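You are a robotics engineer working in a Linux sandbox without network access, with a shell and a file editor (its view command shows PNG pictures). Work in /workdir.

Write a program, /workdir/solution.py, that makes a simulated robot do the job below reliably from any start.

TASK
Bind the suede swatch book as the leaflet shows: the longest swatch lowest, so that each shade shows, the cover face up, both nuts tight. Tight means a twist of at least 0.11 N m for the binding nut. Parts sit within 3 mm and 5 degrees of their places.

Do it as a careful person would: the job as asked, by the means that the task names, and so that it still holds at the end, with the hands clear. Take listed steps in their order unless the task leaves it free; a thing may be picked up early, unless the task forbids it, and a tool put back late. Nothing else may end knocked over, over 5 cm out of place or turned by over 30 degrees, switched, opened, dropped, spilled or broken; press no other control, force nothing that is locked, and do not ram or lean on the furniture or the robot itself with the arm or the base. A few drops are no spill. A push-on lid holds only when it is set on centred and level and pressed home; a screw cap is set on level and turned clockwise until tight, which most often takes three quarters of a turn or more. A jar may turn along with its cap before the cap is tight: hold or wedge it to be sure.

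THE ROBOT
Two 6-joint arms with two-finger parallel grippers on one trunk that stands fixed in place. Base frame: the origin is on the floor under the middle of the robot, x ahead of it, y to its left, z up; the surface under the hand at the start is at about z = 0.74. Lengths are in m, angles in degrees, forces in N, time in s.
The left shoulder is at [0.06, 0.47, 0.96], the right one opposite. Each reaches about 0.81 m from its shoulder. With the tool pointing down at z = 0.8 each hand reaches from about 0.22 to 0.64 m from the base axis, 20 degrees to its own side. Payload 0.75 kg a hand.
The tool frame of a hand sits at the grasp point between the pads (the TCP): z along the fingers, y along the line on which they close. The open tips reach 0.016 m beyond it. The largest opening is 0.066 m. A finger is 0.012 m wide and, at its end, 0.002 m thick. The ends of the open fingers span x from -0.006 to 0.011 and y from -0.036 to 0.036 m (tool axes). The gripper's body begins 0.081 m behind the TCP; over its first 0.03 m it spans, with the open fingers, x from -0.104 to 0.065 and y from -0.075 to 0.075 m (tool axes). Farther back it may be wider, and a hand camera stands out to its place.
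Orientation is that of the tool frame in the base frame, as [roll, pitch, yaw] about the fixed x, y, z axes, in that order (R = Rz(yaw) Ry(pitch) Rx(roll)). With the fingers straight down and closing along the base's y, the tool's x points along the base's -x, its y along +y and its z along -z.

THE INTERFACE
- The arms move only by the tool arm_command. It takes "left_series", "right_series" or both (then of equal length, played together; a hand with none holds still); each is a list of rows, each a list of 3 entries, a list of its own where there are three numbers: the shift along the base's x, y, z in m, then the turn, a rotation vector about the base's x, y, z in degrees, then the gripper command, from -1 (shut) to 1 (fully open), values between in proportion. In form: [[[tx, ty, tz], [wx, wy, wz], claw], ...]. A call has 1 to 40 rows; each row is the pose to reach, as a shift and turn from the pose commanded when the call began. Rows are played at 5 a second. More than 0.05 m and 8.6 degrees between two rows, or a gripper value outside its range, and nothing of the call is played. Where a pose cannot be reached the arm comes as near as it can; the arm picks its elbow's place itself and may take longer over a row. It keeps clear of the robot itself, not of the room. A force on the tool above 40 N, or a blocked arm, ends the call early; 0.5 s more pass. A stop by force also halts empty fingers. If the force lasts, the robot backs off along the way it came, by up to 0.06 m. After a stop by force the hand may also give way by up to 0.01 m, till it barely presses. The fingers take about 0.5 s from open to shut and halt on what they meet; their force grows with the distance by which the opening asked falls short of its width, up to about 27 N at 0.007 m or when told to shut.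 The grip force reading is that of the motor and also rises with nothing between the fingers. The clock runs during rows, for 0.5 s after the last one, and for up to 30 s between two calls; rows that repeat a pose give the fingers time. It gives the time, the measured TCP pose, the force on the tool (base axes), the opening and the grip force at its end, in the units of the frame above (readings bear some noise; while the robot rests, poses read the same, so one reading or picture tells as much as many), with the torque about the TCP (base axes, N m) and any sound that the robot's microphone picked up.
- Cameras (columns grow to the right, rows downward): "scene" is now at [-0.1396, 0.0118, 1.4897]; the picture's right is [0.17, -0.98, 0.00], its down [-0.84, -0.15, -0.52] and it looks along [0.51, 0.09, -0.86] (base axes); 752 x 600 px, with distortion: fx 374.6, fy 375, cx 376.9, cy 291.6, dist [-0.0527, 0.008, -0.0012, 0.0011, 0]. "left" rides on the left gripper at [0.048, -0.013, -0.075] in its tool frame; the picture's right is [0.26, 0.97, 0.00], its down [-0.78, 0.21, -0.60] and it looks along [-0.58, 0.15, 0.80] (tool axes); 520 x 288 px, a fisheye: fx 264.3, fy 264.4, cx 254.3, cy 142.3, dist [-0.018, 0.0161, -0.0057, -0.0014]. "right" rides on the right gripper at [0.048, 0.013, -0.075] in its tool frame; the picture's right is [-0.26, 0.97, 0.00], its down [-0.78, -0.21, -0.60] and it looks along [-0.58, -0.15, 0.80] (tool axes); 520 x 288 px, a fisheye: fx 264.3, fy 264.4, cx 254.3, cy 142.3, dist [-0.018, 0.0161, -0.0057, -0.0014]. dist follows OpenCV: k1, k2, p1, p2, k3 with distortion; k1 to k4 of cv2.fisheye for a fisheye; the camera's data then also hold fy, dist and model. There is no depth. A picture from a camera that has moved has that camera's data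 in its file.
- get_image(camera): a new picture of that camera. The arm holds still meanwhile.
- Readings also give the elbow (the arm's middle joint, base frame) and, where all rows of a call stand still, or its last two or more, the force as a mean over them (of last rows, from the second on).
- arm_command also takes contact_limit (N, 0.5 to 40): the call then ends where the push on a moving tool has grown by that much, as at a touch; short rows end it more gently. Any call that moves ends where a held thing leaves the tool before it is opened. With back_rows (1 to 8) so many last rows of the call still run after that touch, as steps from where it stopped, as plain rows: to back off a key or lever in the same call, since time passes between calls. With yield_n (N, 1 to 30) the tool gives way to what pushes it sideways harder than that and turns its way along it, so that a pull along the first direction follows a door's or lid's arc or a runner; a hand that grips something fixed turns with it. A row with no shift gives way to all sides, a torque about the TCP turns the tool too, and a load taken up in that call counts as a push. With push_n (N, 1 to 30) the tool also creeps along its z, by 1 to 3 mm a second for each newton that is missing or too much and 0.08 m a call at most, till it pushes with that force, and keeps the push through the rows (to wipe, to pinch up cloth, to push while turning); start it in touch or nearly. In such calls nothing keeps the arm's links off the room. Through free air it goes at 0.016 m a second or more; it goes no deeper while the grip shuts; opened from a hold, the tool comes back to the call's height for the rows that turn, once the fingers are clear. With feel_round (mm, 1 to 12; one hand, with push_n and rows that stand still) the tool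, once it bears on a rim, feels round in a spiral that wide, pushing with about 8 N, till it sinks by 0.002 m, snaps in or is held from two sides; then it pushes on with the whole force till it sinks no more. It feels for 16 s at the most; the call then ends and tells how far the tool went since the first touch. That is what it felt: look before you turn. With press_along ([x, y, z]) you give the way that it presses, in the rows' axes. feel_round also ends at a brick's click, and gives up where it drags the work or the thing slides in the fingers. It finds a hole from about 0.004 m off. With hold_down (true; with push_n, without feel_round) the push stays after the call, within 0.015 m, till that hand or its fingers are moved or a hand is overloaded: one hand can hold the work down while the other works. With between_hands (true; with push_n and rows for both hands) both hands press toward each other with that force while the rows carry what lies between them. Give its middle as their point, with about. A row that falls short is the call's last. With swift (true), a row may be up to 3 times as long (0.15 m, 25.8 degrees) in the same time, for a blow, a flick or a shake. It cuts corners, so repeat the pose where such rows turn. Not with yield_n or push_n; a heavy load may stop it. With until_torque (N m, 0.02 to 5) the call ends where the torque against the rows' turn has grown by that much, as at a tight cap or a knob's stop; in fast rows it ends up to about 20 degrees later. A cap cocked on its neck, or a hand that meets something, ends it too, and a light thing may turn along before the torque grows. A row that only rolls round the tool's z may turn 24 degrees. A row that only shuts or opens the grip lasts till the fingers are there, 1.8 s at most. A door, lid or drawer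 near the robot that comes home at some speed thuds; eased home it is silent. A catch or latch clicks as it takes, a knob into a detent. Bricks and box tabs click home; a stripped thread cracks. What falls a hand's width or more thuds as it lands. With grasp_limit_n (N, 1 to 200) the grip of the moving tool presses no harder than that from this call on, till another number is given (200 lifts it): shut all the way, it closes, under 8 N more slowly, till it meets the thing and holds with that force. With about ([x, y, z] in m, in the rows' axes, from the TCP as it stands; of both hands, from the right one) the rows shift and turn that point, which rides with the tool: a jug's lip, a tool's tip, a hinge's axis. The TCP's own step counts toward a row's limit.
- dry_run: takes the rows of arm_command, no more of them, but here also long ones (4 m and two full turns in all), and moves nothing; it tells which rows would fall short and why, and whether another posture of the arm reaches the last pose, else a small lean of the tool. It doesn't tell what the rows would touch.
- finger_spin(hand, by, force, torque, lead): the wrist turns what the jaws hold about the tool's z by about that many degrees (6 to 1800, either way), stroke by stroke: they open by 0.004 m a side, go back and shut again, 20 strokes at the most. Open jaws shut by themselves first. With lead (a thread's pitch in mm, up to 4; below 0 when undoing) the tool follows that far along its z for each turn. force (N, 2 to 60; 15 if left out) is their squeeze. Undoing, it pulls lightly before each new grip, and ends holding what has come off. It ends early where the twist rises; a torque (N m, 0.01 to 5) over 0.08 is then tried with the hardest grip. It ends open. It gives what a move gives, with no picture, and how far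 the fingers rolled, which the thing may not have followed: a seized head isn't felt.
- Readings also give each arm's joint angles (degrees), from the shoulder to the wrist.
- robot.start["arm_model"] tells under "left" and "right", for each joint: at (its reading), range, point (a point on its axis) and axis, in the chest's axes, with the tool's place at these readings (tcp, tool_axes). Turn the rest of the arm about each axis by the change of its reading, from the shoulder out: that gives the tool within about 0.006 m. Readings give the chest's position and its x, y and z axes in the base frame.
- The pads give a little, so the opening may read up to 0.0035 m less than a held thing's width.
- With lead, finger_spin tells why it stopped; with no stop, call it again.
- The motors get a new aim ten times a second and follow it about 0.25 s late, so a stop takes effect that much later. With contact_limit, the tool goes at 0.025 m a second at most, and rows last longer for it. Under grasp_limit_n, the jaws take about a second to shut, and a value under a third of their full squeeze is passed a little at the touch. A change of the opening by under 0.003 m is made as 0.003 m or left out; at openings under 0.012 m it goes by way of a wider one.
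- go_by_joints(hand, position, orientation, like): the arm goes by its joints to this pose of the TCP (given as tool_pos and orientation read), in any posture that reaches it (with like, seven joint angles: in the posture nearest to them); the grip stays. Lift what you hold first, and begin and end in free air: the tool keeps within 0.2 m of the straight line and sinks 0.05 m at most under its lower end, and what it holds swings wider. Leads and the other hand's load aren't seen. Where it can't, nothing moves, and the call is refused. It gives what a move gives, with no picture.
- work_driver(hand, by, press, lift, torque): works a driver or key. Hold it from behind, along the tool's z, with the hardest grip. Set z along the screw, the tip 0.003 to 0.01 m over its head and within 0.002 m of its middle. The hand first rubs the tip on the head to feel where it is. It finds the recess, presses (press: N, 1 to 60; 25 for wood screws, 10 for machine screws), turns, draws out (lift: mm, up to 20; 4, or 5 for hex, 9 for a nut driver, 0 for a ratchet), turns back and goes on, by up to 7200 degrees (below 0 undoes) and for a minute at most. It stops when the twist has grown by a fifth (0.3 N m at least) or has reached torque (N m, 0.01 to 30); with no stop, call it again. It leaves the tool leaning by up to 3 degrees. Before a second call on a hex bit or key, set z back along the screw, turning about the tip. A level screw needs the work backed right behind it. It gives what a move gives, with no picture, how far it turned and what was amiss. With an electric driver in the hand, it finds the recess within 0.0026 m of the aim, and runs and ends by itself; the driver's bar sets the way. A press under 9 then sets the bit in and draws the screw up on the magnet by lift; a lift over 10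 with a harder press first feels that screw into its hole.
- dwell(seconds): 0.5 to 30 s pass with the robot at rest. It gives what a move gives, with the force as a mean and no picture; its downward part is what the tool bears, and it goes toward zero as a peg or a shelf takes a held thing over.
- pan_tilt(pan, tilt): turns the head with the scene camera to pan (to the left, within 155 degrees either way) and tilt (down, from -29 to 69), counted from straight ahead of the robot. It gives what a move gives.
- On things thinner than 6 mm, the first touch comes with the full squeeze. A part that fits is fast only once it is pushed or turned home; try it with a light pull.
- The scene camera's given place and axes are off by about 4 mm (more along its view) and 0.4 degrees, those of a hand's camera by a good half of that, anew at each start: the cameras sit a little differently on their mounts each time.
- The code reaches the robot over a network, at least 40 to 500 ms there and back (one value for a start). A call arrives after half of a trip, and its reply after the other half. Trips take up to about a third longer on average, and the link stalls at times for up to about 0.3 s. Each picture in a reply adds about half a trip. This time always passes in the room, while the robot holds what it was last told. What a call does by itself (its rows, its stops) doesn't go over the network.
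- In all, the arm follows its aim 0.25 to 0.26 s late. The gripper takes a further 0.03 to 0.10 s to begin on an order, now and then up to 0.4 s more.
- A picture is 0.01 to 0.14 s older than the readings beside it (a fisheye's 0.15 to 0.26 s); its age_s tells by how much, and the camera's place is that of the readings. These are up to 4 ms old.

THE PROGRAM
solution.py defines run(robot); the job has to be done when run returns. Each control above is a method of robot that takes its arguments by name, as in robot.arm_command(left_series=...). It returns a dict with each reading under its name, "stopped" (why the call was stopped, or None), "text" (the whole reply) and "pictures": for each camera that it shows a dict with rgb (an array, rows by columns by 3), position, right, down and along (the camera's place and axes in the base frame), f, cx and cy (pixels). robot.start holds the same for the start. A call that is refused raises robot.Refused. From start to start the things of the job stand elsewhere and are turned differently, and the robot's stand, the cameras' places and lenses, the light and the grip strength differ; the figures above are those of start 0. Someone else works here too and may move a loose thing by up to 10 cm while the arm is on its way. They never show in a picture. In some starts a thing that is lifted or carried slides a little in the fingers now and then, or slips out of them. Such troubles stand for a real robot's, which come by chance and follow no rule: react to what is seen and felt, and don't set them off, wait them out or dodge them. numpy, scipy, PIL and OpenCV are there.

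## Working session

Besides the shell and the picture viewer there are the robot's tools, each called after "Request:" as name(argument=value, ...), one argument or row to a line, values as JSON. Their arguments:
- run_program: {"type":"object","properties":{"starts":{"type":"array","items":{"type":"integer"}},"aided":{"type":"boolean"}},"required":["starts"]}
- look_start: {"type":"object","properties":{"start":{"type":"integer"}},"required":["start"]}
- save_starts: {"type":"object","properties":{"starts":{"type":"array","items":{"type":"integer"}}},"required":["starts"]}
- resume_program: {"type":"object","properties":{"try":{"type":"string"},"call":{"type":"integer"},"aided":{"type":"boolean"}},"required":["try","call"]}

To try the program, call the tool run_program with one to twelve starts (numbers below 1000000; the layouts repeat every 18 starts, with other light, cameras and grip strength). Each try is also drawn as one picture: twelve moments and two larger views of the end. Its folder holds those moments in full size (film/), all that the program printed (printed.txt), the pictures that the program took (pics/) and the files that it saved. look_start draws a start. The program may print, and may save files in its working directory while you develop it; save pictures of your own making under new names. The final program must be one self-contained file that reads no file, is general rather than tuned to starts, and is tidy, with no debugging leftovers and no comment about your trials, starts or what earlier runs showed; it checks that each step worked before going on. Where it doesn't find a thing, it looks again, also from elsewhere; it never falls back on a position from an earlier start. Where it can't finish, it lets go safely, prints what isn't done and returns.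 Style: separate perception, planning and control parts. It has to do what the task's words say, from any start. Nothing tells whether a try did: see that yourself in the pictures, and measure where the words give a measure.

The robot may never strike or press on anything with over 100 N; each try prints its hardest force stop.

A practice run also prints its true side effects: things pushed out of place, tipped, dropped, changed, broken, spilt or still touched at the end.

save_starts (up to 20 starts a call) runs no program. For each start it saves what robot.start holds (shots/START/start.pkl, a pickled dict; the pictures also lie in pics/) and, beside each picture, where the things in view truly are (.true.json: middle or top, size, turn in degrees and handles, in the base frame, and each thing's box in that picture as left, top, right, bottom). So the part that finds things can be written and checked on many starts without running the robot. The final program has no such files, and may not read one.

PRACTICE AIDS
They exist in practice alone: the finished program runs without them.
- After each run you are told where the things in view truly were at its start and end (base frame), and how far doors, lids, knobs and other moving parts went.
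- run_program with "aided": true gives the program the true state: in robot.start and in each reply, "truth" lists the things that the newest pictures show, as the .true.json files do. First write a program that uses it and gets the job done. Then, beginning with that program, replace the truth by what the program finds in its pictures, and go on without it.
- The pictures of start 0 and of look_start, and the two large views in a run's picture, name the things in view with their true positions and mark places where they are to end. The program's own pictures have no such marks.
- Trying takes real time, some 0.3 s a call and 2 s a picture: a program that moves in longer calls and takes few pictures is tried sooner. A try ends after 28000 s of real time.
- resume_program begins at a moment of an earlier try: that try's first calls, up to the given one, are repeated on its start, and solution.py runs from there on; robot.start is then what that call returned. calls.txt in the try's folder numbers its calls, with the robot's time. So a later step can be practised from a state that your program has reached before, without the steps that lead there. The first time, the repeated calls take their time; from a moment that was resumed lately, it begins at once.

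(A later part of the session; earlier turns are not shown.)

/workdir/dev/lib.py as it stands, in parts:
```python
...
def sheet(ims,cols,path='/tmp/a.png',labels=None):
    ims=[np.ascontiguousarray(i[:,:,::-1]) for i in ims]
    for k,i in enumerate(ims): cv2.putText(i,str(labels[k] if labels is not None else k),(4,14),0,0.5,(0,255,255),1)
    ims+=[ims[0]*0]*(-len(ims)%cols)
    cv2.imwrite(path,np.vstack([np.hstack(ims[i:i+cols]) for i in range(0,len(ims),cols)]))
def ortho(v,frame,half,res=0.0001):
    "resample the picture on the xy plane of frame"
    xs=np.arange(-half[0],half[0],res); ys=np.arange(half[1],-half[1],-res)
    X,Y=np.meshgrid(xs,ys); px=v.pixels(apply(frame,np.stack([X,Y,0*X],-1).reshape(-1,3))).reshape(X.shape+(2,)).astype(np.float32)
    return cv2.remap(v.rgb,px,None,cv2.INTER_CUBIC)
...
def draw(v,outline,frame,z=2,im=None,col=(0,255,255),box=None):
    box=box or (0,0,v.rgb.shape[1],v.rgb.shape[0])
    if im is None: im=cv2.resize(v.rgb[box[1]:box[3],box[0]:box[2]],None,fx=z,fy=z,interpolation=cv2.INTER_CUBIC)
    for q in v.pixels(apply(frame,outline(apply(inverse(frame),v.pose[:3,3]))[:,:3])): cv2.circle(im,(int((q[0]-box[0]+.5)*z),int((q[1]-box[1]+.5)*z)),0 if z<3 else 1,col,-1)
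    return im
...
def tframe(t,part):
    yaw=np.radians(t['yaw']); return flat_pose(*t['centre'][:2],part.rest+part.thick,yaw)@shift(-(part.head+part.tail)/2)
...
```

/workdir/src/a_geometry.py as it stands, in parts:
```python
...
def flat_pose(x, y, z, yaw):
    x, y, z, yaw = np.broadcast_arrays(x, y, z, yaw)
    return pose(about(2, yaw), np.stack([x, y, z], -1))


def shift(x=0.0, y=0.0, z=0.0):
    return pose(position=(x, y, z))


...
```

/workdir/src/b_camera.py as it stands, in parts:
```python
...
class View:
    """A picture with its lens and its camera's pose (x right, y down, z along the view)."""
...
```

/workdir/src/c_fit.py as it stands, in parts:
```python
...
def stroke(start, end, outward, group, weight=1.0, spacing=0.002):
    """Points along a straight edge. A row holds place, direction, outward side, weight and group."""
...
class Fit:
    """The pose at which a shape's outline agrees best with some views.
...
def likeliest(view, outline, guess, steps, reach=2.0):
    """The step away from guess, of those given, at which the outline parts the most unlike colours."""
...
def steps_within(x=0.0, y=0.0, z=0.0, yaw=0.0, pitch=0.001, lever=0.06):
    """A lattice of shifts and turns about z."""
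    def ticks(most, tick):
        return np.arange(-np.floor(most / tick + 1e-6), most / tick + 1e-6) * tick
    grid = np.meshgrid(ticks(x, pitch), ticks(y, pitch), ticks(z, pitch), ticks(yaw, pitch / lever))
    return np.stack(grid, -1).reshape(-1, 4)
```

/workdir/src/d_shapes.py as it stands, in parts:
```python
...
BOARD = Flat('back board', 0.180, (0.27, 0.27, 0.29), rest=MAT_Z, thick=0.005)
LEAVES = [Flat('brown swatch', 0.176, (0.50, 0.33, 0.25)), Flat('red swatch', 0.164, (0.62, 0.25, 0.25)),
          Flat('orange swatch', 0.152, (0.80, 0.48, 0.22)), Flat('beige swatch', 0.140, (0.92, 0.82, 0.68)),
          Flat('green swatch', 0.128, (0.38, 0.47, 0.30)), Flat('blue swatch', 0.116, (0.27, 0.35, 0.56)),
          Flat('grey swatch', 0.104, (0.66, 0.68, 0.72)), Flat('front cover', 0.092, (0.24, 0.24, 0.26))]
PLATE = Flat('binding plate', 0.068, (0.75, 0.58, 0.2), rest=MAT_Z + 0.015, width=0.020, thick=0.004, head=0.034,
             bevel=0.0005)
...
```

Request:
run_program(
  starts=[18,19,20,21,22,23,24,25,26],
  aided=true,
)

```text
start 18: the program ran to its end; ended at 62 s after 28 calls; force stops 0; side effects: none; picture: runs/019_start18/film.png
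truly, at the start (base frame, m): back board middle [0.397, 0.086, 0.763], turned 144.0 degrees; brown swatch middle [0.466, -0.147, 0.758], turned -93.0 degrees; red swatch middle [0.405, 0.328, 0.758], turned -84.0 degrees; orange swatch middle [0.316, -0.14, 0.758], turned -93.0 degrees; beige swatch middle [0.554, 0.343, 0.758], turned -84.0 degrees; green swatch middle [0.33, 0.32, 0.758], turned -84.0 degrees; blue swatch middle [0.541, -0.15, 0.758], turned -93.0 degrees; grey swatch middle [0.48, 0.335, 0.758], turned -84.0 degrees; front cover middle [0.391, -0.143, 0.758], turned -93.0 degrees; binding plate middle [0.524, 0.06, 0.757], turned -91.0 degrees; binding nut middle [0.348, 0.222, 0.746], turned 4.0 degrees; binding nut middle [0.576, 0.032, 0.746], turned 52.0 degrees; swatch rack middle [0.429, -0.145, 0.748], turned -93.0 degrees; plate rest middle [0.524, 0.06, 0.747], turned -91.0 degrees; swatch book leaflet middle [0.679, 0.07, 0.885], turned -90.0 degrees; swatch rack middle [0.442, 0.332, 0.748], turned -84.0 degrees
truly, at the end (base frame, m): back board middle [0.397, 0.086, 0.763], turned 144.0 degrees; brown swatch middle [0.466, -0.147, 0.758], turned -93.0 degrees; red swatch middle [0.405, 0.328, 0.758], turned -84.0 degrees; orange swatch middle [0.316, -0.14, 0.758], turned -93.0 degrees; beige swatch middle [0.554, 0.343, 0.758], turned -84.0 degrees; green swatch middle [0.33, 0.32, 0.758], turned -84.0 degrees; blue swatch middle [0.541, -0.15, 0.758], turned -93.0 degrees; grey swatch middle [0.48, 0.335, 0.758], turned -84.0 degrees; front cover middle [0.391, -0.143, 0.758], turned -93.0 degrees; binding plate middle [0.524, 0.06, 0.757], turned -91.0 degrees; binding nut middle [0.348, 0.222, 0.746], turned 4.0 degrees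; binding nut middle [0.576, 0.032, 0.746], turned 52.0 degrees; brass letter middle [0.392, 0.502, 0.763], turned -90.0 degrees; brass type middle [0.392, 0.554, 0.763], turned -90.0 degrees; brass type middle [0.392, 0.606, 0.763], turned -90.0 degrees; knurled nut middle [0.448, 0.502, 0.754], turned 90.0 degrees
left [1, 1, 1, 1] True [-0.83  0.03  3.81] [ 0.35 -0.11  0.29 -4.14  2.88 -2.34] [ -3.76 -15.15  -0.40  -0.68]
right [1, 1, 1, 1] True [ 2.99  2.74 -3.01] [ 0.39 -0.53  0.68 -2.14 -1.22 -3.00] [-12.81  -5.78  -3.81   0.06]

start 19: the program ran to its end; ended at 66 s after 28 calls; force stops 0; side effects: none; picture: runs/019_start19/film.png
truly, at the start (base frame, m): back board middle [0.446, 0.062, 0.763], turned 76.0 degrees; brown swatch middle [0.466, -0.187, 0.758], turned -89.0 degrees; red swatch middle [0.379, 0.26, 0.758], turned -95.0 degrees; orange swatch middle [0.316, -0.19, 0.758], turned -89.0 degrees; beige swatch middle [0.528, 0.246, 0.758], turned -95.0 degrees; green swatch middle [0.304, 0.266, 0.758], turned -95.0 degrees; blue swatch middle [0.541, -0.186, 0.758], turned -89.0 degrees; grey swatch middle [0.454, 0.253, 0.758], turned -95.0 degrees; front cover middle [0.391, -0.189, 0.758], turned -89.0 degrees; binding plate middle [0.528, 0.016, 0.757], turned -88.0 degrees; binding nut middle [0.301, -0.067, 0.746], turned -86.0 degrees; binding nut middle [0.327, 0.046, 0.746], turned -24.0 degrees; swatch rack middle [0.428, -0.188, 0.748], turned -89.0 degrees; swatch rack middle [0.416, 0.256, 0.748], turned -95.0 degrees; plate rest middle [0.528, 0.016, 0.747], turned -88.0 degrees; swatch book leaflet middle [0.67, 0.042, 0.885], turned -93.0 degrees
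truly, at the end (base frame, m): back board middle [0.446, 0.062, 0.763], turned 76.0 degrees; brown swatch middle [0.466, -0.187, 0.758], turned -89.0 degrees; red swatch middle [0.379, 0.26, 0.758], turned -95.0 degrees; orange swatch middle [0.316, -0.19, 0.758], turned -89.0 degrees; beige swatch middle [0.528, 0.246, 0.758], turned -95.0 degrees; green swatch middle [0.304, 0.266, 0.758], turned -95.0 degrees; blue swatch middle [0.541, -0.186, 0.758], turned -89.0 degrees; grey swatch middle [0.454, 0.253, 0.758], turned -95.0 degrees; front cover middle [0.391, -0.189, 0.758], turned -89.0 degrees; binding plate middle [0.528, 0.016, 0.757], turned -88.0 degrees; binding nut middle [0.301, -0.067, 0.746], turned -86.0 degrees; binding nut middle [0.327, 0.046, 0.746], turned -24.0 degrees; brass letter middle [0.392, 0.452, 0.763], turned -90.0 degrees; brass type middle [0.392, 0.504, 0.763], turned -90.0 degrees; brass type middle [0.392, 0.556, 0.763], turned -90.0 degrees; brass type middle [0.392, 0.608, 0.763], turned -90.0 degrees
left [1, 1, 1, 1] True [ 0.48  1.00 -0.39] [-0.10  0.15  0.14  0.05 -3.17  0.45] [-6.60  6.53  1.07  0.67]
right [1, 1, 1, 1] True [ 1.14  2.65 -3.44] [-0.11 -0.12  0.33  0.03 -0.08  0.60] [ 2.85 10.10 -0.05  0.00]

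start 20: the program ran to its end; ended at 59 s after 28 calls; force stops 0; side effects: none; picture: runs/019_start20/film.png
truly, at the start (base frame, m): back board middle [0.354, 0.109, 0.763], turned -102.0 degrees; brown swatch middle [0.467, -0.094, 0.758], turned -89.0 degrees; red swatch middle [0.383, 0.343, 0.758], turned -71.0 degrees; orange swatch middle [0.317, -0.097, 0.758], turned -89.0 degrees; beige swatch middle [0.525, 0.392, 0.758], turned -71.0 degrees; green swatch middle [0.312, 0.319, 0.758], turned -71.0 degrees; blue swatch middle [0.542, -0.092, 0.758], turned -89.0 degrees; grey swatch middle [0.454, 0.368, 0.758], turned -71.0 degrees; front cover middle [0.392, -0.095, 0.758], turned -89.0 degrees; binding plate middle [0.528, 0.146, 0.757], turned -89.0 degrees; binding nut middle [0.438, 0.128, 0.746], turned -137.0 degrees; binding nut middle [0.613, -0.146, 0.746], turned -29.0 degrees; swatch rack middle [0.429, -0.095, 0.748], turned -89.0 degrees; plate rest middle [0.528, 0.146, 0.747], turned -89.0 degrees; swatch rack middle [0.419, 0.355, 0.748], turned -71.0 degrees; swatch book leaflet middle [0.661, 0.175, 0.885], turned -90.0 degrees
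truly, at the end (base frame, m): back board middle [0.354, 0.109, 0.763], turned -102.0 degrees; brown swatch middle [0.467, -0.094, 0.758], turned -89.0 degrees; red swatch middle [0.383, 0.343, 0.758], turned -71.0 degrees; orange swatch middle [0.317, -0.097, 0.758], turned -89.0 degrees; beige swatch middle [0.525, 0.392, 0.758], turned -71.0 degrees; green swatch middle [0.312, 0.319, 0.758], turned -71.0 degrees; blue swatch middle [0.542, -0.092, 0.758], turned -89.0 degrees; grey swatch middle [0.454, 0.368, 0.758], turned -71.0 degrees; front cover middle [0.392, -0.095, 0.758], turned -89.0 degrees; binding plate middle [0.528, 0.146, 0.757], turned -89.0 degrees; binding nut middle [0.438, 0.128, 0.746], turned -137.0 degrees; binding nut middle [0.613, -0.146, 0.746], turned -29.0 degrees; brass letter middle [0.392, 0.552, 0.763], turned -90.0 degrees; brass type middle [0.392, 0.604, 0.763], turned -90.0 degrees; knurled nut middle [0.448, 0.552, 0.754], turned 90.0 degrees; swatch rack middle [0.419, 0.355, 0.748], turned -71.0 degrees
left [1, 1, 1, 1] True [ 1.51  0.54  0.52] [-0.11  0.45 -0.41  0.19 -1.46 -2.86] [-3.25 -0.24  1.57  0.44]
right [1, 1, 1, 1] True [-0.66  0.13  1.27] [ 0.49 -0.18  0.01 -4.22 -1.74  1.48] [-10.79   6.66  -3.04   0.50]

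start 21: the program ran to its end; ended at 65 s after 28 calls; force stops 0; side effects: none; picture: runs/019_start21/film.png
truly, at the start (base frame, m): back board middle [0.382, 0.05, 0.763], turned -90.0 degrees; brown swatch middle [0.477, -0.129, 0.758], turned -85.0 degrees; red swatch middle [0.393, 0.288, 0.758], turned -92.0 degrees; orange swatch middle [0.327, -0.143, 0.758], turned -85.0 degrees; beige swatch middle [0.543, 0.284, 0.758], turned -92.0 degrees; green swatch middle [0.318, 0.29, 0.758], turned -92.0 degrees; blue swatch middle [0.552, -0.122, 0.758], turned -85.0 degrees; grey swatch middle [0.468, 0.286, 0.758], turned -92.0 degrees; front cover middle [0.402, -0.136, 0.758], turned -85.0 degrees; binding plate middle [0.52, 0.091, 0.757], turned -103.0 degrees; binding nut middle [0.396, 0.402, 0.746], turned 162.0 degrees; binding nut middle [0.29, 0.12, 0.746], turned -153.0 degrees; swatch rack middle [0.44, -0.133, 0.748], turned -85.0 degrees; swatch rack middle [0.43, 0.287, 0.748], turned -92.0 degrees; plate rest middle [0.52, 0.091, 0.747], turned -103.0 degrees; swatch book leaflet middle [0.672, 0.062, 0.885], turned -91.0 degrees
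truly, at the end (base frame, m): back board middle [0.382, 0.05, 0.763], turned -90.0 degrees; brown swatch middle [0.477, -0.129, 0.758], turned -85.0 degrees; red swatch middle [0.393, 0.288, 0.758], turned -92.0 degrees; orange swatch middle [0.327, -0.143, 0.758], turned -85.0 degrees; beige swatch middle [0.543, 0.284, 0.758], turned -92.0 degrees; green swatch middle [0.318, 0.29, 0.758], turned -92.0 degrees; blue swatch middle [0.552, -0.122, 0.758], turned -85.0 degrees; grey swatch middle [0.468, 0.286, 0.758], turned -92.0 degrees; front cover middle [0.402, -0.136, 0.758], turned -85.0 degrees; binding plate middle [0.52, 0.091, 0.757], turned -103.0 degrees; binding nut middle [0.396, 0.402, 0.746], turned 162.0 degrees; binding nut middle [0.29, 0.12, 0.746], turned -153.0 degrees; brass letter middle [0.392, 0.502, 0.763], turned -90.0 degrees; brass type middle [0.392, 0.554, 0.763], turned -90.0 degrees; brass type middle [0.392, 0.606, 0.763], turned -90.0 degrees; knurled nut middle [0.448, 0.502, 0.754], turned 90.0 degrees
left [1, 1, 1, 1] True [-1.04  0.97  2.77] [-0.21 -0.31  0.36  0.47  0.30 -2.63] [ 4.51 -1.67 -0.77  0.19]
right [1, 1, 1, 1] True [-4.69 -3.17  3.62] [ 0.17 -0.56  0.55 -2.22 -0.24  4.97] [-1.58  4.80 -1.81  0.33]

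start 22: the program ran to its end; ended at 63 s after 28 calls; force stops 0; side effects: none; picture: runs/019_start22/film.png
truly, at the start (base frame, m): back board middle [0.322, 0.152, 0.763], turned 100.0 degrees; brown swatch middle [0.428, -0.125, 0.758], turned -95.0 degrees; red swatch middle [0.35, 0.343, 0.758], turned -92.0 degrees; orange swatch middle [0.278, -0.112, 0.758], turned -95.0 degrees; beige swatch middle [0.5, 0.336, 0.758], turned -92.0 degrees; green swatch middle [0.275, 0.346, 0.758], turned -92.0 degrees; blue swatch middle [0.502, -0.132, 0.758], turned -95.0 degrees; grey swatch middle [0.425, 0.339, 0.758], turned -92.0 degrees; front cover middle [0.353, -0.119, 0.758], turned -95.0 degrees; binding plate middle [0.506, 0.058, 0.757], turned -84.0 degrees; binding nut middle [0.414, 0.121, 0.746], turned -161.0 degrees; binding nut middle [0.407, 0.165, 0.746], turned 150.0 degrees; swatch rack middle [0.387, 0.341, 0.748], turned -92.0 degrees; swatch rack middle [0.39, -0.122, 0.748], turned -95.0 degrees; plate rest middle [0.506, 0.058, 0.747], turned -84.0 degrees; swatch book leaflet middle [0.628, 0.081, 0.885], turned -89.0 degrees
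truly, at the end (base frame, m): back board middle [0.322, 0.152, 0.763], turned 100.0 degrees; brown swatch middle [0.428, -0.125, 0.758], turned -95.0 degrees; red swatch middle [0.35, 0.343, 0.758], turned -92.0 degrees; orange swatch middle [0.278, -0.112, 0.758], turned -95.0 degrees; beige swatch middle [0.5, 0.336, 0.758], turned -92.0 degrees; green swatch middle [0.275, 0.346, 0.758], turned -92.0 degrees; blue swatch middle [0.502, -0.132, 0.758], turned -95.0 degrees; grey swatch middle [0.425, 0.339, 0.758], turned -92.0 degrees; front cover middle [0.353, -0.119, 0.758], turned -95.0 degrees; binding plate middle [0.506, 0.058, 0.757], turned -84.0 degrees; binding nut middle [0.414, 0.121, 0.746], turned -161.0 degrees; binding nut middle [0.407, 0.165, 0.746], turned 150.0 degrees; brass letter middle [0.342, 0.502, 0.763], turned -90.0 degrees; brass type middle [0.342, 0.554, 0.763], turned -90.0 degrees; brass type middle [0.342, 0.606, 0.763], turned -90.0 degrees; knurled nut middle [0.398, 0.502, 0.754], turned 90.0 degrees
left [1, 1, 1, 1] True [ 0.58 -0.58  1.77] [ 0.10  0.14  0.14 -2.05  0.19 -0.14] [ 0.37 -2.32  0.97 -0.28]
right [1, 1, 1, 1] True [-1.36  0.08  1.63] [-0.44 -0.37  0.25  4.24 -1.98  2.22] [ 3.64 -2.46  0.44 -0.80]

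start 23: the program ran to its end; ended at 61 s after 28 calls; force stops 0; side effects: none; picture: runs/019_start23/film.png
truly, at the start (base frame, m): back board middle [0.355, 0.082, 0.763], turned -57.0 degrees; brown swatch middle [0.451, -0.132, 0.758], turned -88.0 degrees; red swatch middle [0.382, 0.383, 0.758], turned -119.0 degrees; orange swatch middle [0.301, -0.137, 0.758], turned -88.0 degrees; beige swatch middle [0.513, 0.31, 0.758], turned -119.0 degrees; green swatch middle [0.317, 0.42, 0.758], turned -119.0 degrees; blue swatch middle [0.526, -0.129, 0.758], turned -88.0 degrees; grey swatch middle [0.448, 0.347, 0.758], turned -119.0 degrees; front cover middle [0.376, -0.135, 0.758], turned -88.0 degrees; binding plate middle [0.541, 0.065, 0.757], turned -85.0 degrees; binding nut middle [0.345, 0.205, 0.746], turned 68.0 degrees; binding nut middle [0.478, 0.029, 0.746], turned -33.0 degrees; swatch rack middle [0.413, -0.133, 0.748], turned -88.0 degrees; plate rest middle [0.541, 0.065, 0.747], turned -85.0 degrees; swatch book leaflet middle [0.672, 0.102, 0.885], turned -88.0 degrees; swatch rack middle [0.415, 0.365, 0.748], turned -119.0 degrees
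truly, at the end (base frame, m): back board middle [0.355, 0.082, 0.763], turned -57.0 degrees; brown swatch middle [0.451, -0.132, 0.758], turned -88.0 degrees; red swatch middle [0.382, 0.383, 0.758], turned -119.0 degrees; orange swatch middle [0.301, -0.137, 0.758], turned -88.0 degrees; beige swatch middle [0.513, 0.31, 0.758], turned -119.0 degrees; green swatch middle [0.317, 0.42, 0.758], turned -119.0 degrees; blue swatch middle [0.526, -0.129, 0.758], turned -88.0 degrees; grey swatch middle [0.448, 0.347, 0.758], turned -119.0 degrees; front cover middle [0.376, -0.135, 0.758], turned -88.0 degrees; binding plate middle [0.541, 0.065, 0.757], turned -85.0 degrees; binding nut middle [0.345, 0.205, 0.746], turned 68.0 degrees; binding nut middle [0.478, 0.029, 0.746], turned -33.0 degrees; brass letter middle [0.392, 0.552, 0.763], turned -90.0 degrees; brass type middle [0.392, 0.604, 0.763], turned -90.0 degrees; swatch rack middle [0.415, 0.365, 0.748], turned -119.0 degrees; knurled nut middle [0.448, 0.552, 0.754], turned 90.0 degrees
left [1, 1, 1, 1] True [-1.89 -0.56 -3.12] [-0.35 -0.37  0.38  1.81  0.20 -1.80] [ 6.32 -0.94 -1.18  0.41]
right [1, 1, 1, 1] True [ 0.61 -2.11  3.37] [ 0.21 -0.29  0.19 -2.25  0.29 -1.77] [-1.09  2.82 -2.45  0.43]

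start 24: the program ran to its end; ended at 68 s after 28 calls; force stops 0; side effects: none; picture: runs/019_start24/film.png
truly, at the start (base frame, m): back board middle [0.405, 0.059, 0.763], turned -128.0 degrees; brown swatch middle [0.459, -0.203, 0.758], turned -91.0 degrees; red swatch middle [0.413, 0.275, 0.758], turned -86.0 degrees; orange swatch middle [0.309, -0.2, 0.758], turned -91.0 degrees; beige swatch middle [0.563, 0.285, 0.758], turned -86.0 degrees; green swatch middle [0.338, 0.27, 0.758], turned -86.0 degrees; blue swatch middle [0.534, -0.204, 0.758], turned -91.0 degrees; grey swatch middle [0.488, 0.28, 0.758], turned -86.0 degrees; front cover middle [0.384, -0.202, 0.758], turned -91.0 degrees; binding plate middle [0.531, 0.026, 0.757], turned -91.0 degrees; binding nut middle [0.652, 0.276, 0.746], turned 60.0 degrees; binding nut middle [0.479, 0.177, 0.746], turned 116.0 degrees; swatch rack middle [0.421, -0.202, 0.748], turned -91.0 degrees; plate rest middle [0.531, 0.026, 0.747], turned -91.0 degrees; swatch rack middle [0.45, 0.278, 0.748], turned -86.0 degrees; swatch book leaflet middle [0.679, 0.02, 0.885], turned -90.0 degrees
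truly, at the end (base frame, m): back board middle [0.405, 0.059, 0.763], turned -128.0 degrees; brown swatch middle [0.459, -0.203, 0.758], turned -91.0 degrees; red swatch middle [0.413, 0.275, 0.758], turned -86.0 degrees; orange swatch middle [0.309, -0.2, 0.758], turned -91.0 degrees; beige swatch middle [0.563, 0.285, 0.758], turned -86.0 degrees; green swatch middle [0.338, 0.27, 0.758], turned -86.0 degrees; blue swatch middle [0.534, -0.204, 0.758], turned -91.0 degrees; grey swatch middle [0.488, 0.28, 0.758], turned -86.0 degrees; front cover middle [0.384, -0.202, 0.758], turned -91.0 degrees; binding plate middle [0.531, 0.026, 0.757], turned -91.0 degrees; binding nut middle [0.652, 0.276, 0.746], turned 60.0 degrees; binding nut middle [0.479, 0.177, 0.746], turned 116.0 degrees; brass letter middle [0.392, 0.452, 0.763], turned -90.0 degrees; brass type middle [0.392, 0.504, 0.763], turned -90.0 degrees; brass type middle [0.392, 0.556, 0.763], turned -90.0 degrees; brass type middle [0.392, 0.608, 0.763], turned -90.0 degrees
left [1, 1, 1, 1] True [ 0.11 -0.64  2.32] [-0.26  0.02 -0.09  1.69 -1.15 -1.33] [ 0.79 -0.59 -0.44  0.54]
right [1, 1, 1, 1] True [ 2.24 -1.24  1.06] [-0.08 -0.62  0.09  2.08 -1.38  3.12] [ 1.63 -2.29 -1.99 -0.10]

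start 25: the program ran to its end; ended at 74 s after 28 calls; force stops 0; side effects: none; picture: runs/019_start25/film.png
truly, at the start (base frame, m): back board middle [0.418, 0.112, 0.763], turned -50.0 degrees; brown swatch middle [0.452, -0.14, 0.758], turned -90.0 degrees; red swatch middle [0.403, 0.37, 0.758], turned -93.0 degrees; orange swatch middle [0.302, -0.142, 0.758], turned -90.0 degrees; beige swatch middle [0.553, 0.363, 0.758], turned -93.0 degrees; green swatch middle [0.328, 0.373, 0.758], turned -93.0 degrees; blue swatch middle [0.527, -0.14, 0.758], turned -90.0 degrees; grey swatch middle [0.478, 0.366, 0.758], turned -93.0 degrees; front cover middle [0.377, -0.141, 0.758], turned -90.0 degrees; binding plate middle [0.53, 0.12, 0.757], turned -90.0 degrees; binding nut middle [0.58, 0.15, 0.746], turned -22.0 degrees; binding nut middle [0.309, 0.186, 0.746], turned 36.0 degrees; swatch rack middle [0.414, -0.141, 0.748], turned -90.0 degrees; swatch rack middle [0.44, 0.368, 0.748], turned -93.0 degrees; plate rest middle [0.53, 0.12, 0.747], turned -90.0 degrees; swatch book leaflet middle [0.679, 0.12, 0.885], turned -90.0 degrees
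truly, at the end (base frame, m): back board middle [0.418, 0.112, 0.763], turned -50.0 degrees; brown swatch middle [0.452, -0.14, 0.758], turned -90.0 degrees; red swatch middle [0.403, 0.37, 0.758], turned -93.0 degrees; orange swatch middle [0.302, -0.142, 0.758], turned -90.0 degrees; beige swatch middle [0.553, 0.363, 0.758], turned -93.0 degrees; green swatch middle [0.328, 0.373, 0.758], turned -93.0 degrees; blue swatch middle [0.527, -0.14, 0.758], turned -90.0 degrees; grey swatch middle [0.478, 0.366, 0.758], turned -93.0 degrees; front cover middle [0.377, -0.141, 0.758], turned -90.0 degrees; binding plate middle [0.53, 0.12, 0.757], turned -90.0 degrees; binding nut middle [0.58, 0.15, 0.746], turned -22.0 degrees; binding nut middle [0.309, 0.186, 0.746], turned 36.0 degrees; brass letter middle [0.392, 0.552, 0.763], turned -90.0 degrees; brass type middle [0.392, 0.604, 0.763], turned -90.0 degrees; knurled nut middle [0.448, 0.552, 0.754], turned 90.0 degrees; brass type middle [0.392, 0.656, 0.763], turned -90.0 degrees
left [1, 1, 1, 1] True [-0.09  1.45  0.51] [-0.50 -0.01 -0.27  4.23 -2.07 -8.33] [ 1.36  1.80 -0.36  1.06]
right [1, 1, 1, 1] True [ 0.81 -3.01 -0.74] [-0.24 -0.06  0.09  1.57  0.84  6.41] [ 7.88 -2.38  1.62 -0.09]

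start 26: the program ran to its end; ended at 69 s after 28 calls; force stops 0; side effects: none; picture: runs/019_start26/film.png
truly, at the start (base frame, m): back board middle [0.382, 0.064, 0.763], turned -159.0 degrees; brown swatch middle [0.478, -0.125, 0.758], turned -82.0 degrees; red swatch middle [0.392, 0.343, 0.758], turned -70.0 degrees; orange swatch middle [0.329, -0.147, 0.758], turned -82.0 degrees; beige swatch middle [0.533, 0.394, 0.758], turned -70.0 degrees; green swatch middle [0.321, 0.317, 0.758], turned -70.0 degrees; blue swatch middle [0.552, -0.114, 0.758], turned -82.0 degrees; grey swatch middle [0.462, 0.368, 0.758], turned -70.0 degrees; front cover middle [0.404, -0.136, 0.758], turned -82.0 degrees; binding plate middle [0.517, 0.105, 0.757], turned -95.0 degrees; binding nut middle [0.479, 0.229, 0.746], turned 12.0 degrees; binding nut middle [0.575, 0.146, 0.746], turned 95.0 degrees; swatch rack middle [0.441, -0.13, 0.748], turned -82.0 degrees; plate rest middle [0.517, 0.105, 0.747], turned -95.0 degrees; swatch rack middle [0.427, 0.356, 0.748], turned -70.0 degrees; swatch book leaflet middle [0.67, 0.109, 0.885], turned -90.0 degrees
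truly, at the end (base frame, m): back board middle [0.382, 0.064, 0.763], turned -159.0 degrees; brown swatch middle [0.478, -0.125, 0.758], turned -82.0 degrees; red swatch middle [0.392, 0.343, 0.758], turned -70.0 degrees; orange swatch middle [0.329, -0.147, 0.758], turned -82.0 degrees; beige swatch middle [0.533, 0.394, 0.758], turned -70.0 degrees; green swatch middle [0.321, 0.317, 0.758], turned -70.0 degrees; blue swatch middle [0.552, -0.114, 0.758], turned -82.0 degrees; grey swatch middle [0.462, 0.368, 0.758], turned -70.0 degrees; front cover middle [0.404, -0.136, 0.758], turned -82.0 degrees; binding plate middle [0.517, 0.105, 0.757], turned -95.0 degrees; binding nut middle [0.479, 0.229, 0.746], turned 12.0 degrees; binding nut middle [0.575, 0.146, 0.746], turned 95.0 degrees; brass letter middle [0.392, 0.552, 0.763], turned -90.0 degrees; brass type middle [0.392, 0.604, 0.763], turned -90.0 degrees; knurled nut middle [0.448, 0.552, 0.754], turned 90.0 degrees; brass type middle [0.392, 0.656, 0.763], turned -90.0 degrees
left [1, 1, 1, 1] True [ 0.75  1.31  2.91] [-0.39  0.07  0.16  1.48  2.33 -1.03] [11.13 -8.51  0.38  0.13]
right [1, 1, 1, 1] True [-0.70 -1.06 -0.73] [ 0.75  0.12  0.46 -8.14 -0.37  0.78] [-12.02  -0.31  -0.57   0.96]
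```

```bash
cd /workdir/dev && cat > t23.py <<'E'
from lib import *
ims=[]
for n in range(18,27):
    S=pickle.load(open(f'/workdir/runs/019_start{n}/survey.pkl','rb')); v=View(S['scene'])
    ims.append(ortho(v,flat_pose(.52,.12,.75,-np.pi/2),(.48,.30),.002))
sheet(ims,3,labels=list(range(18,27)))
S=pickle.load(open(f'/workdir/runs/019_start22/survey.pkl','rb')); cv2.imwrite('/tmp/b.png',cv2.resize(S['scene']['rgb'][80:400,200:600,::-1],None,fx=3,fy=3,interpolation=cv2.INTER_CUBIC))
E
python t23.py
```

```text
(no output)
```

View /tmp/a.png

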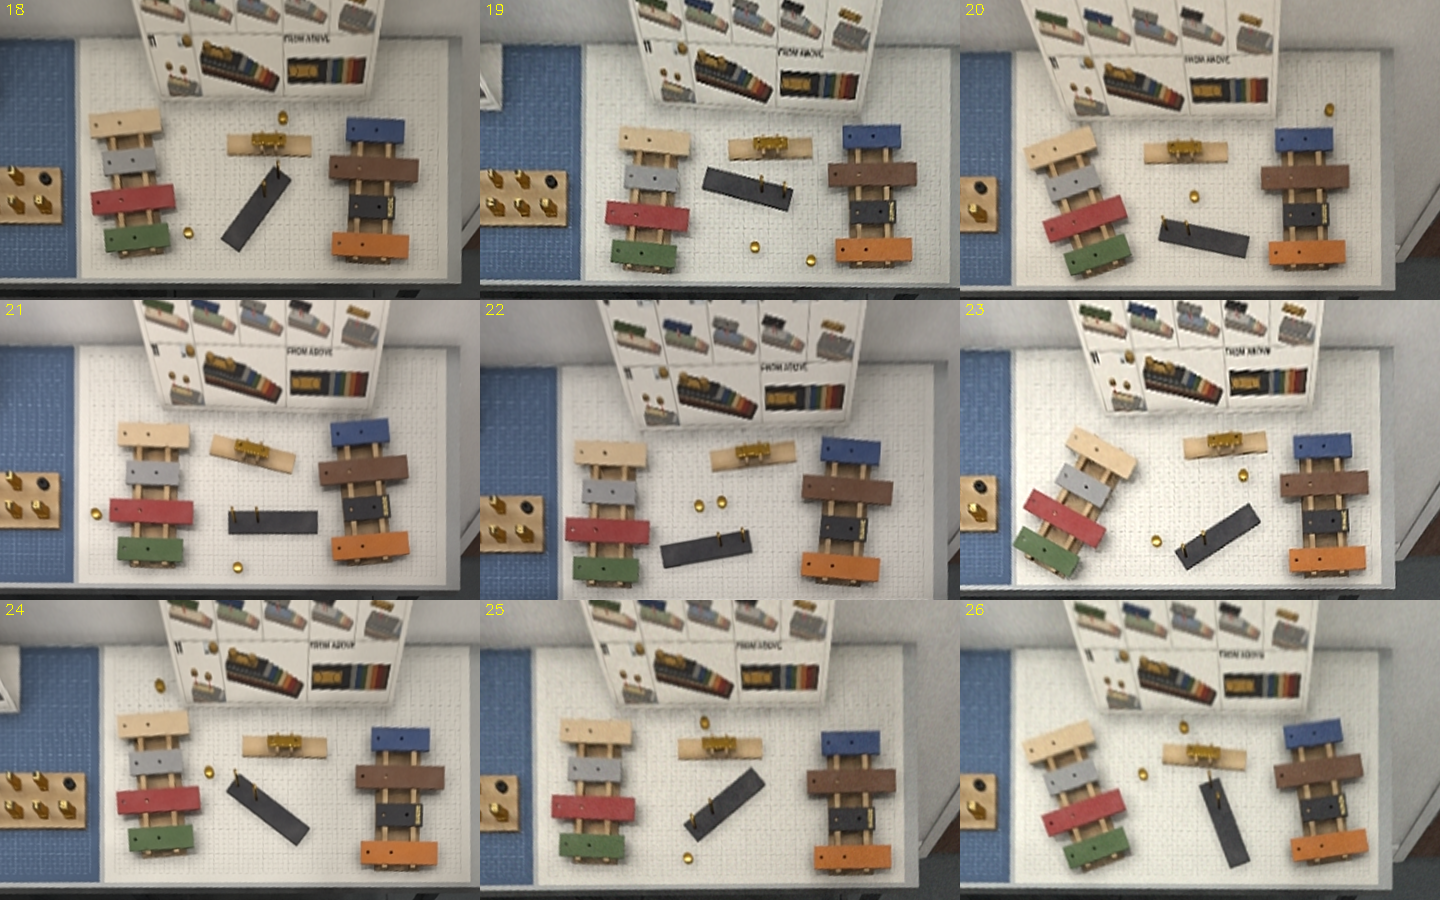

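View /tmp/b.png

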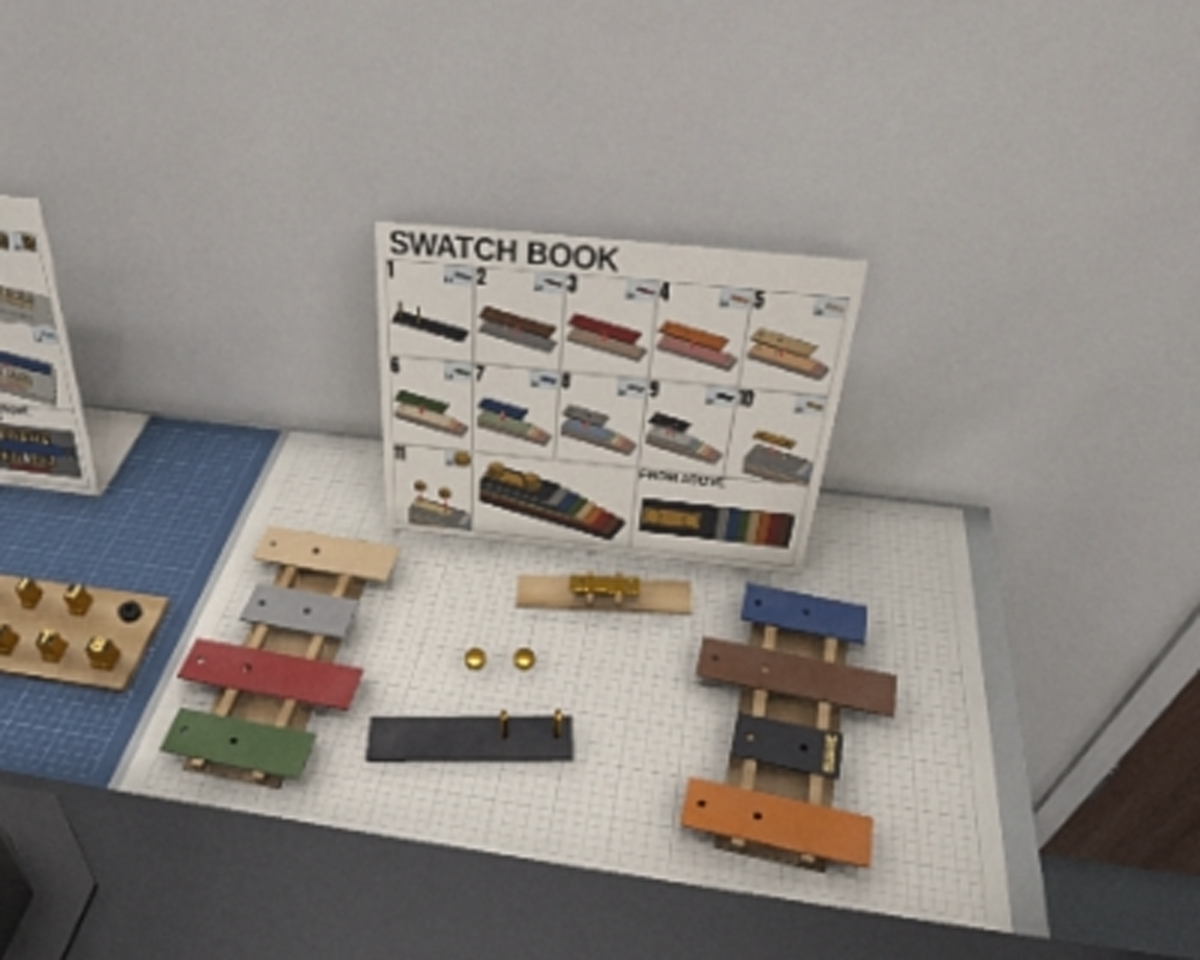

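```bash
cd /workdir/dev && cat > t24.py <<'E'
from lib import *
ims=[];C={}
def leaf_outline(a,b):
    c=np.array([[a,.21,0],[b,.21,.29],[b,-.21,.29],[a,-.21,0]])
    return lambda eye: np.vstack([stroke(c[0],c[1],(0,1,0),0,spacing=.006),stroke(c[1],c[2],(0,0,1),1,spacing=.006),stroke(c[3],c[2],(0,-1,0),2,spacing=.006),stroke(c[0],c[3],(-1,0,0),3,spacing=.006)])
for n in range(18,27):
    S=pickle.load(open(f'/workdir/runs/019_start{n}/survey.pkl','rb')); v=View(S['scene'])
    T={t['name']:t for t in S['truth']+S['truth2']}
    t=T['swatch book leaflet']; F=flat_pose(*t['centre'][:2],.74,np.radians(t['yaw']+90))
    if n<22: ims.append(draw(v,leaf_outline(-.068,.02),F,z=3,box=(290,130,530,290)))
    white=np.percentile(ortho(v,flat_pose(.45,.12,.74,0),(.15,.3),.002).reshape(-1,3),75,axis=0)
    for p in [BOARD]+LEAVES+[PLATE]:
        F=tframe(T[p.name],p); f=Fit([v],p.sides,likeliest(v,p.sides,F,steps_within(.016,.016,0,0,.002),1.5),(.01,.01,1e-4,1e-4,1e-4,.05),(2,2))
        im=ortho(v,f.frame@shift((p.head+p.tail)/2),(p.length/2-.005,p.width/2-.005),.002).reshape(-1,3)
        C.setdefault(p.name,[]).append(np.r_[np.median(im,0)/white,(f.frame-F)[:2,3]*1000])
    print(n,white,np.array([c[-1][3:] for c in C.values()]).mean(0),np.array([c[-1][3:] for c in C.values()]).std(0))
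for k,c in C.items(): print(k,np.mean(c,0)[:3],np.std(c,0)[:3])
sheet(ims,2)
E
python t24.py
```

```text
18 [ 190.00  183.00  168.00] [ 10.99   2.92] [ 1.40  0.89]
19 [ 200.00  197.00  185.00] [ 1.58  4.66] [ 2.17  1.19]
20 [ 204.00  195.00  179.00] [-6.63  4.63] [ 0.89  0.86]
21 [ 216.00  206.00  195.00] [-1.72  5.86] [ 1.65  1.05]
22 [ 196.00  189.00  180.00] [ 6.19 -3.02] [ 2.01  3.21]
23 [ 236.00  230.00  217.00] [-4.37  4.99] [ 0.61  1.11]
24 [ 214.00  208.00  195.00] [ 1.03  6.17] [ 0.61  0.45]
25 [ 210.00  203.00  189.00] [-1.80  0.79] [ 1.46  1.01]
26 [ 221.00  218.00  204.00] [-3.84  8.72] [ 2.12  2.21]
back board [ 0.31  0.32  0.34] [ 0.00  0.00  0.00]
brown swatch [ 0.51  0.39  0.33] [ 0.01  0.01  0.01]
red swatch [ 0.74  0.37  0.37] [ 0.01  0.01  0.01]
orange swatch [ 0.83  0.52  0.29] [ 0.02  0.01  0.01]
beige swatch [ 0.99  0.90  0.77] [ 0.01  0.02  0.01]
green swatch [ 0.43  0.53  0.39] [ 0.01  0.01  0.01]
blue swatch [ 0.32  0.39  0.57] [ 0.01  0.01  0.01]
grey swatch [ 0.73  0.74  0.77] [ 0.01  0.01  0.01]
front cover [ 0.28  0.28  0.31] [ 0.01  0.01  0.01]
binding plate [ 0.62  0.47  0.16] [ 0.02  0.02  0.01]
```

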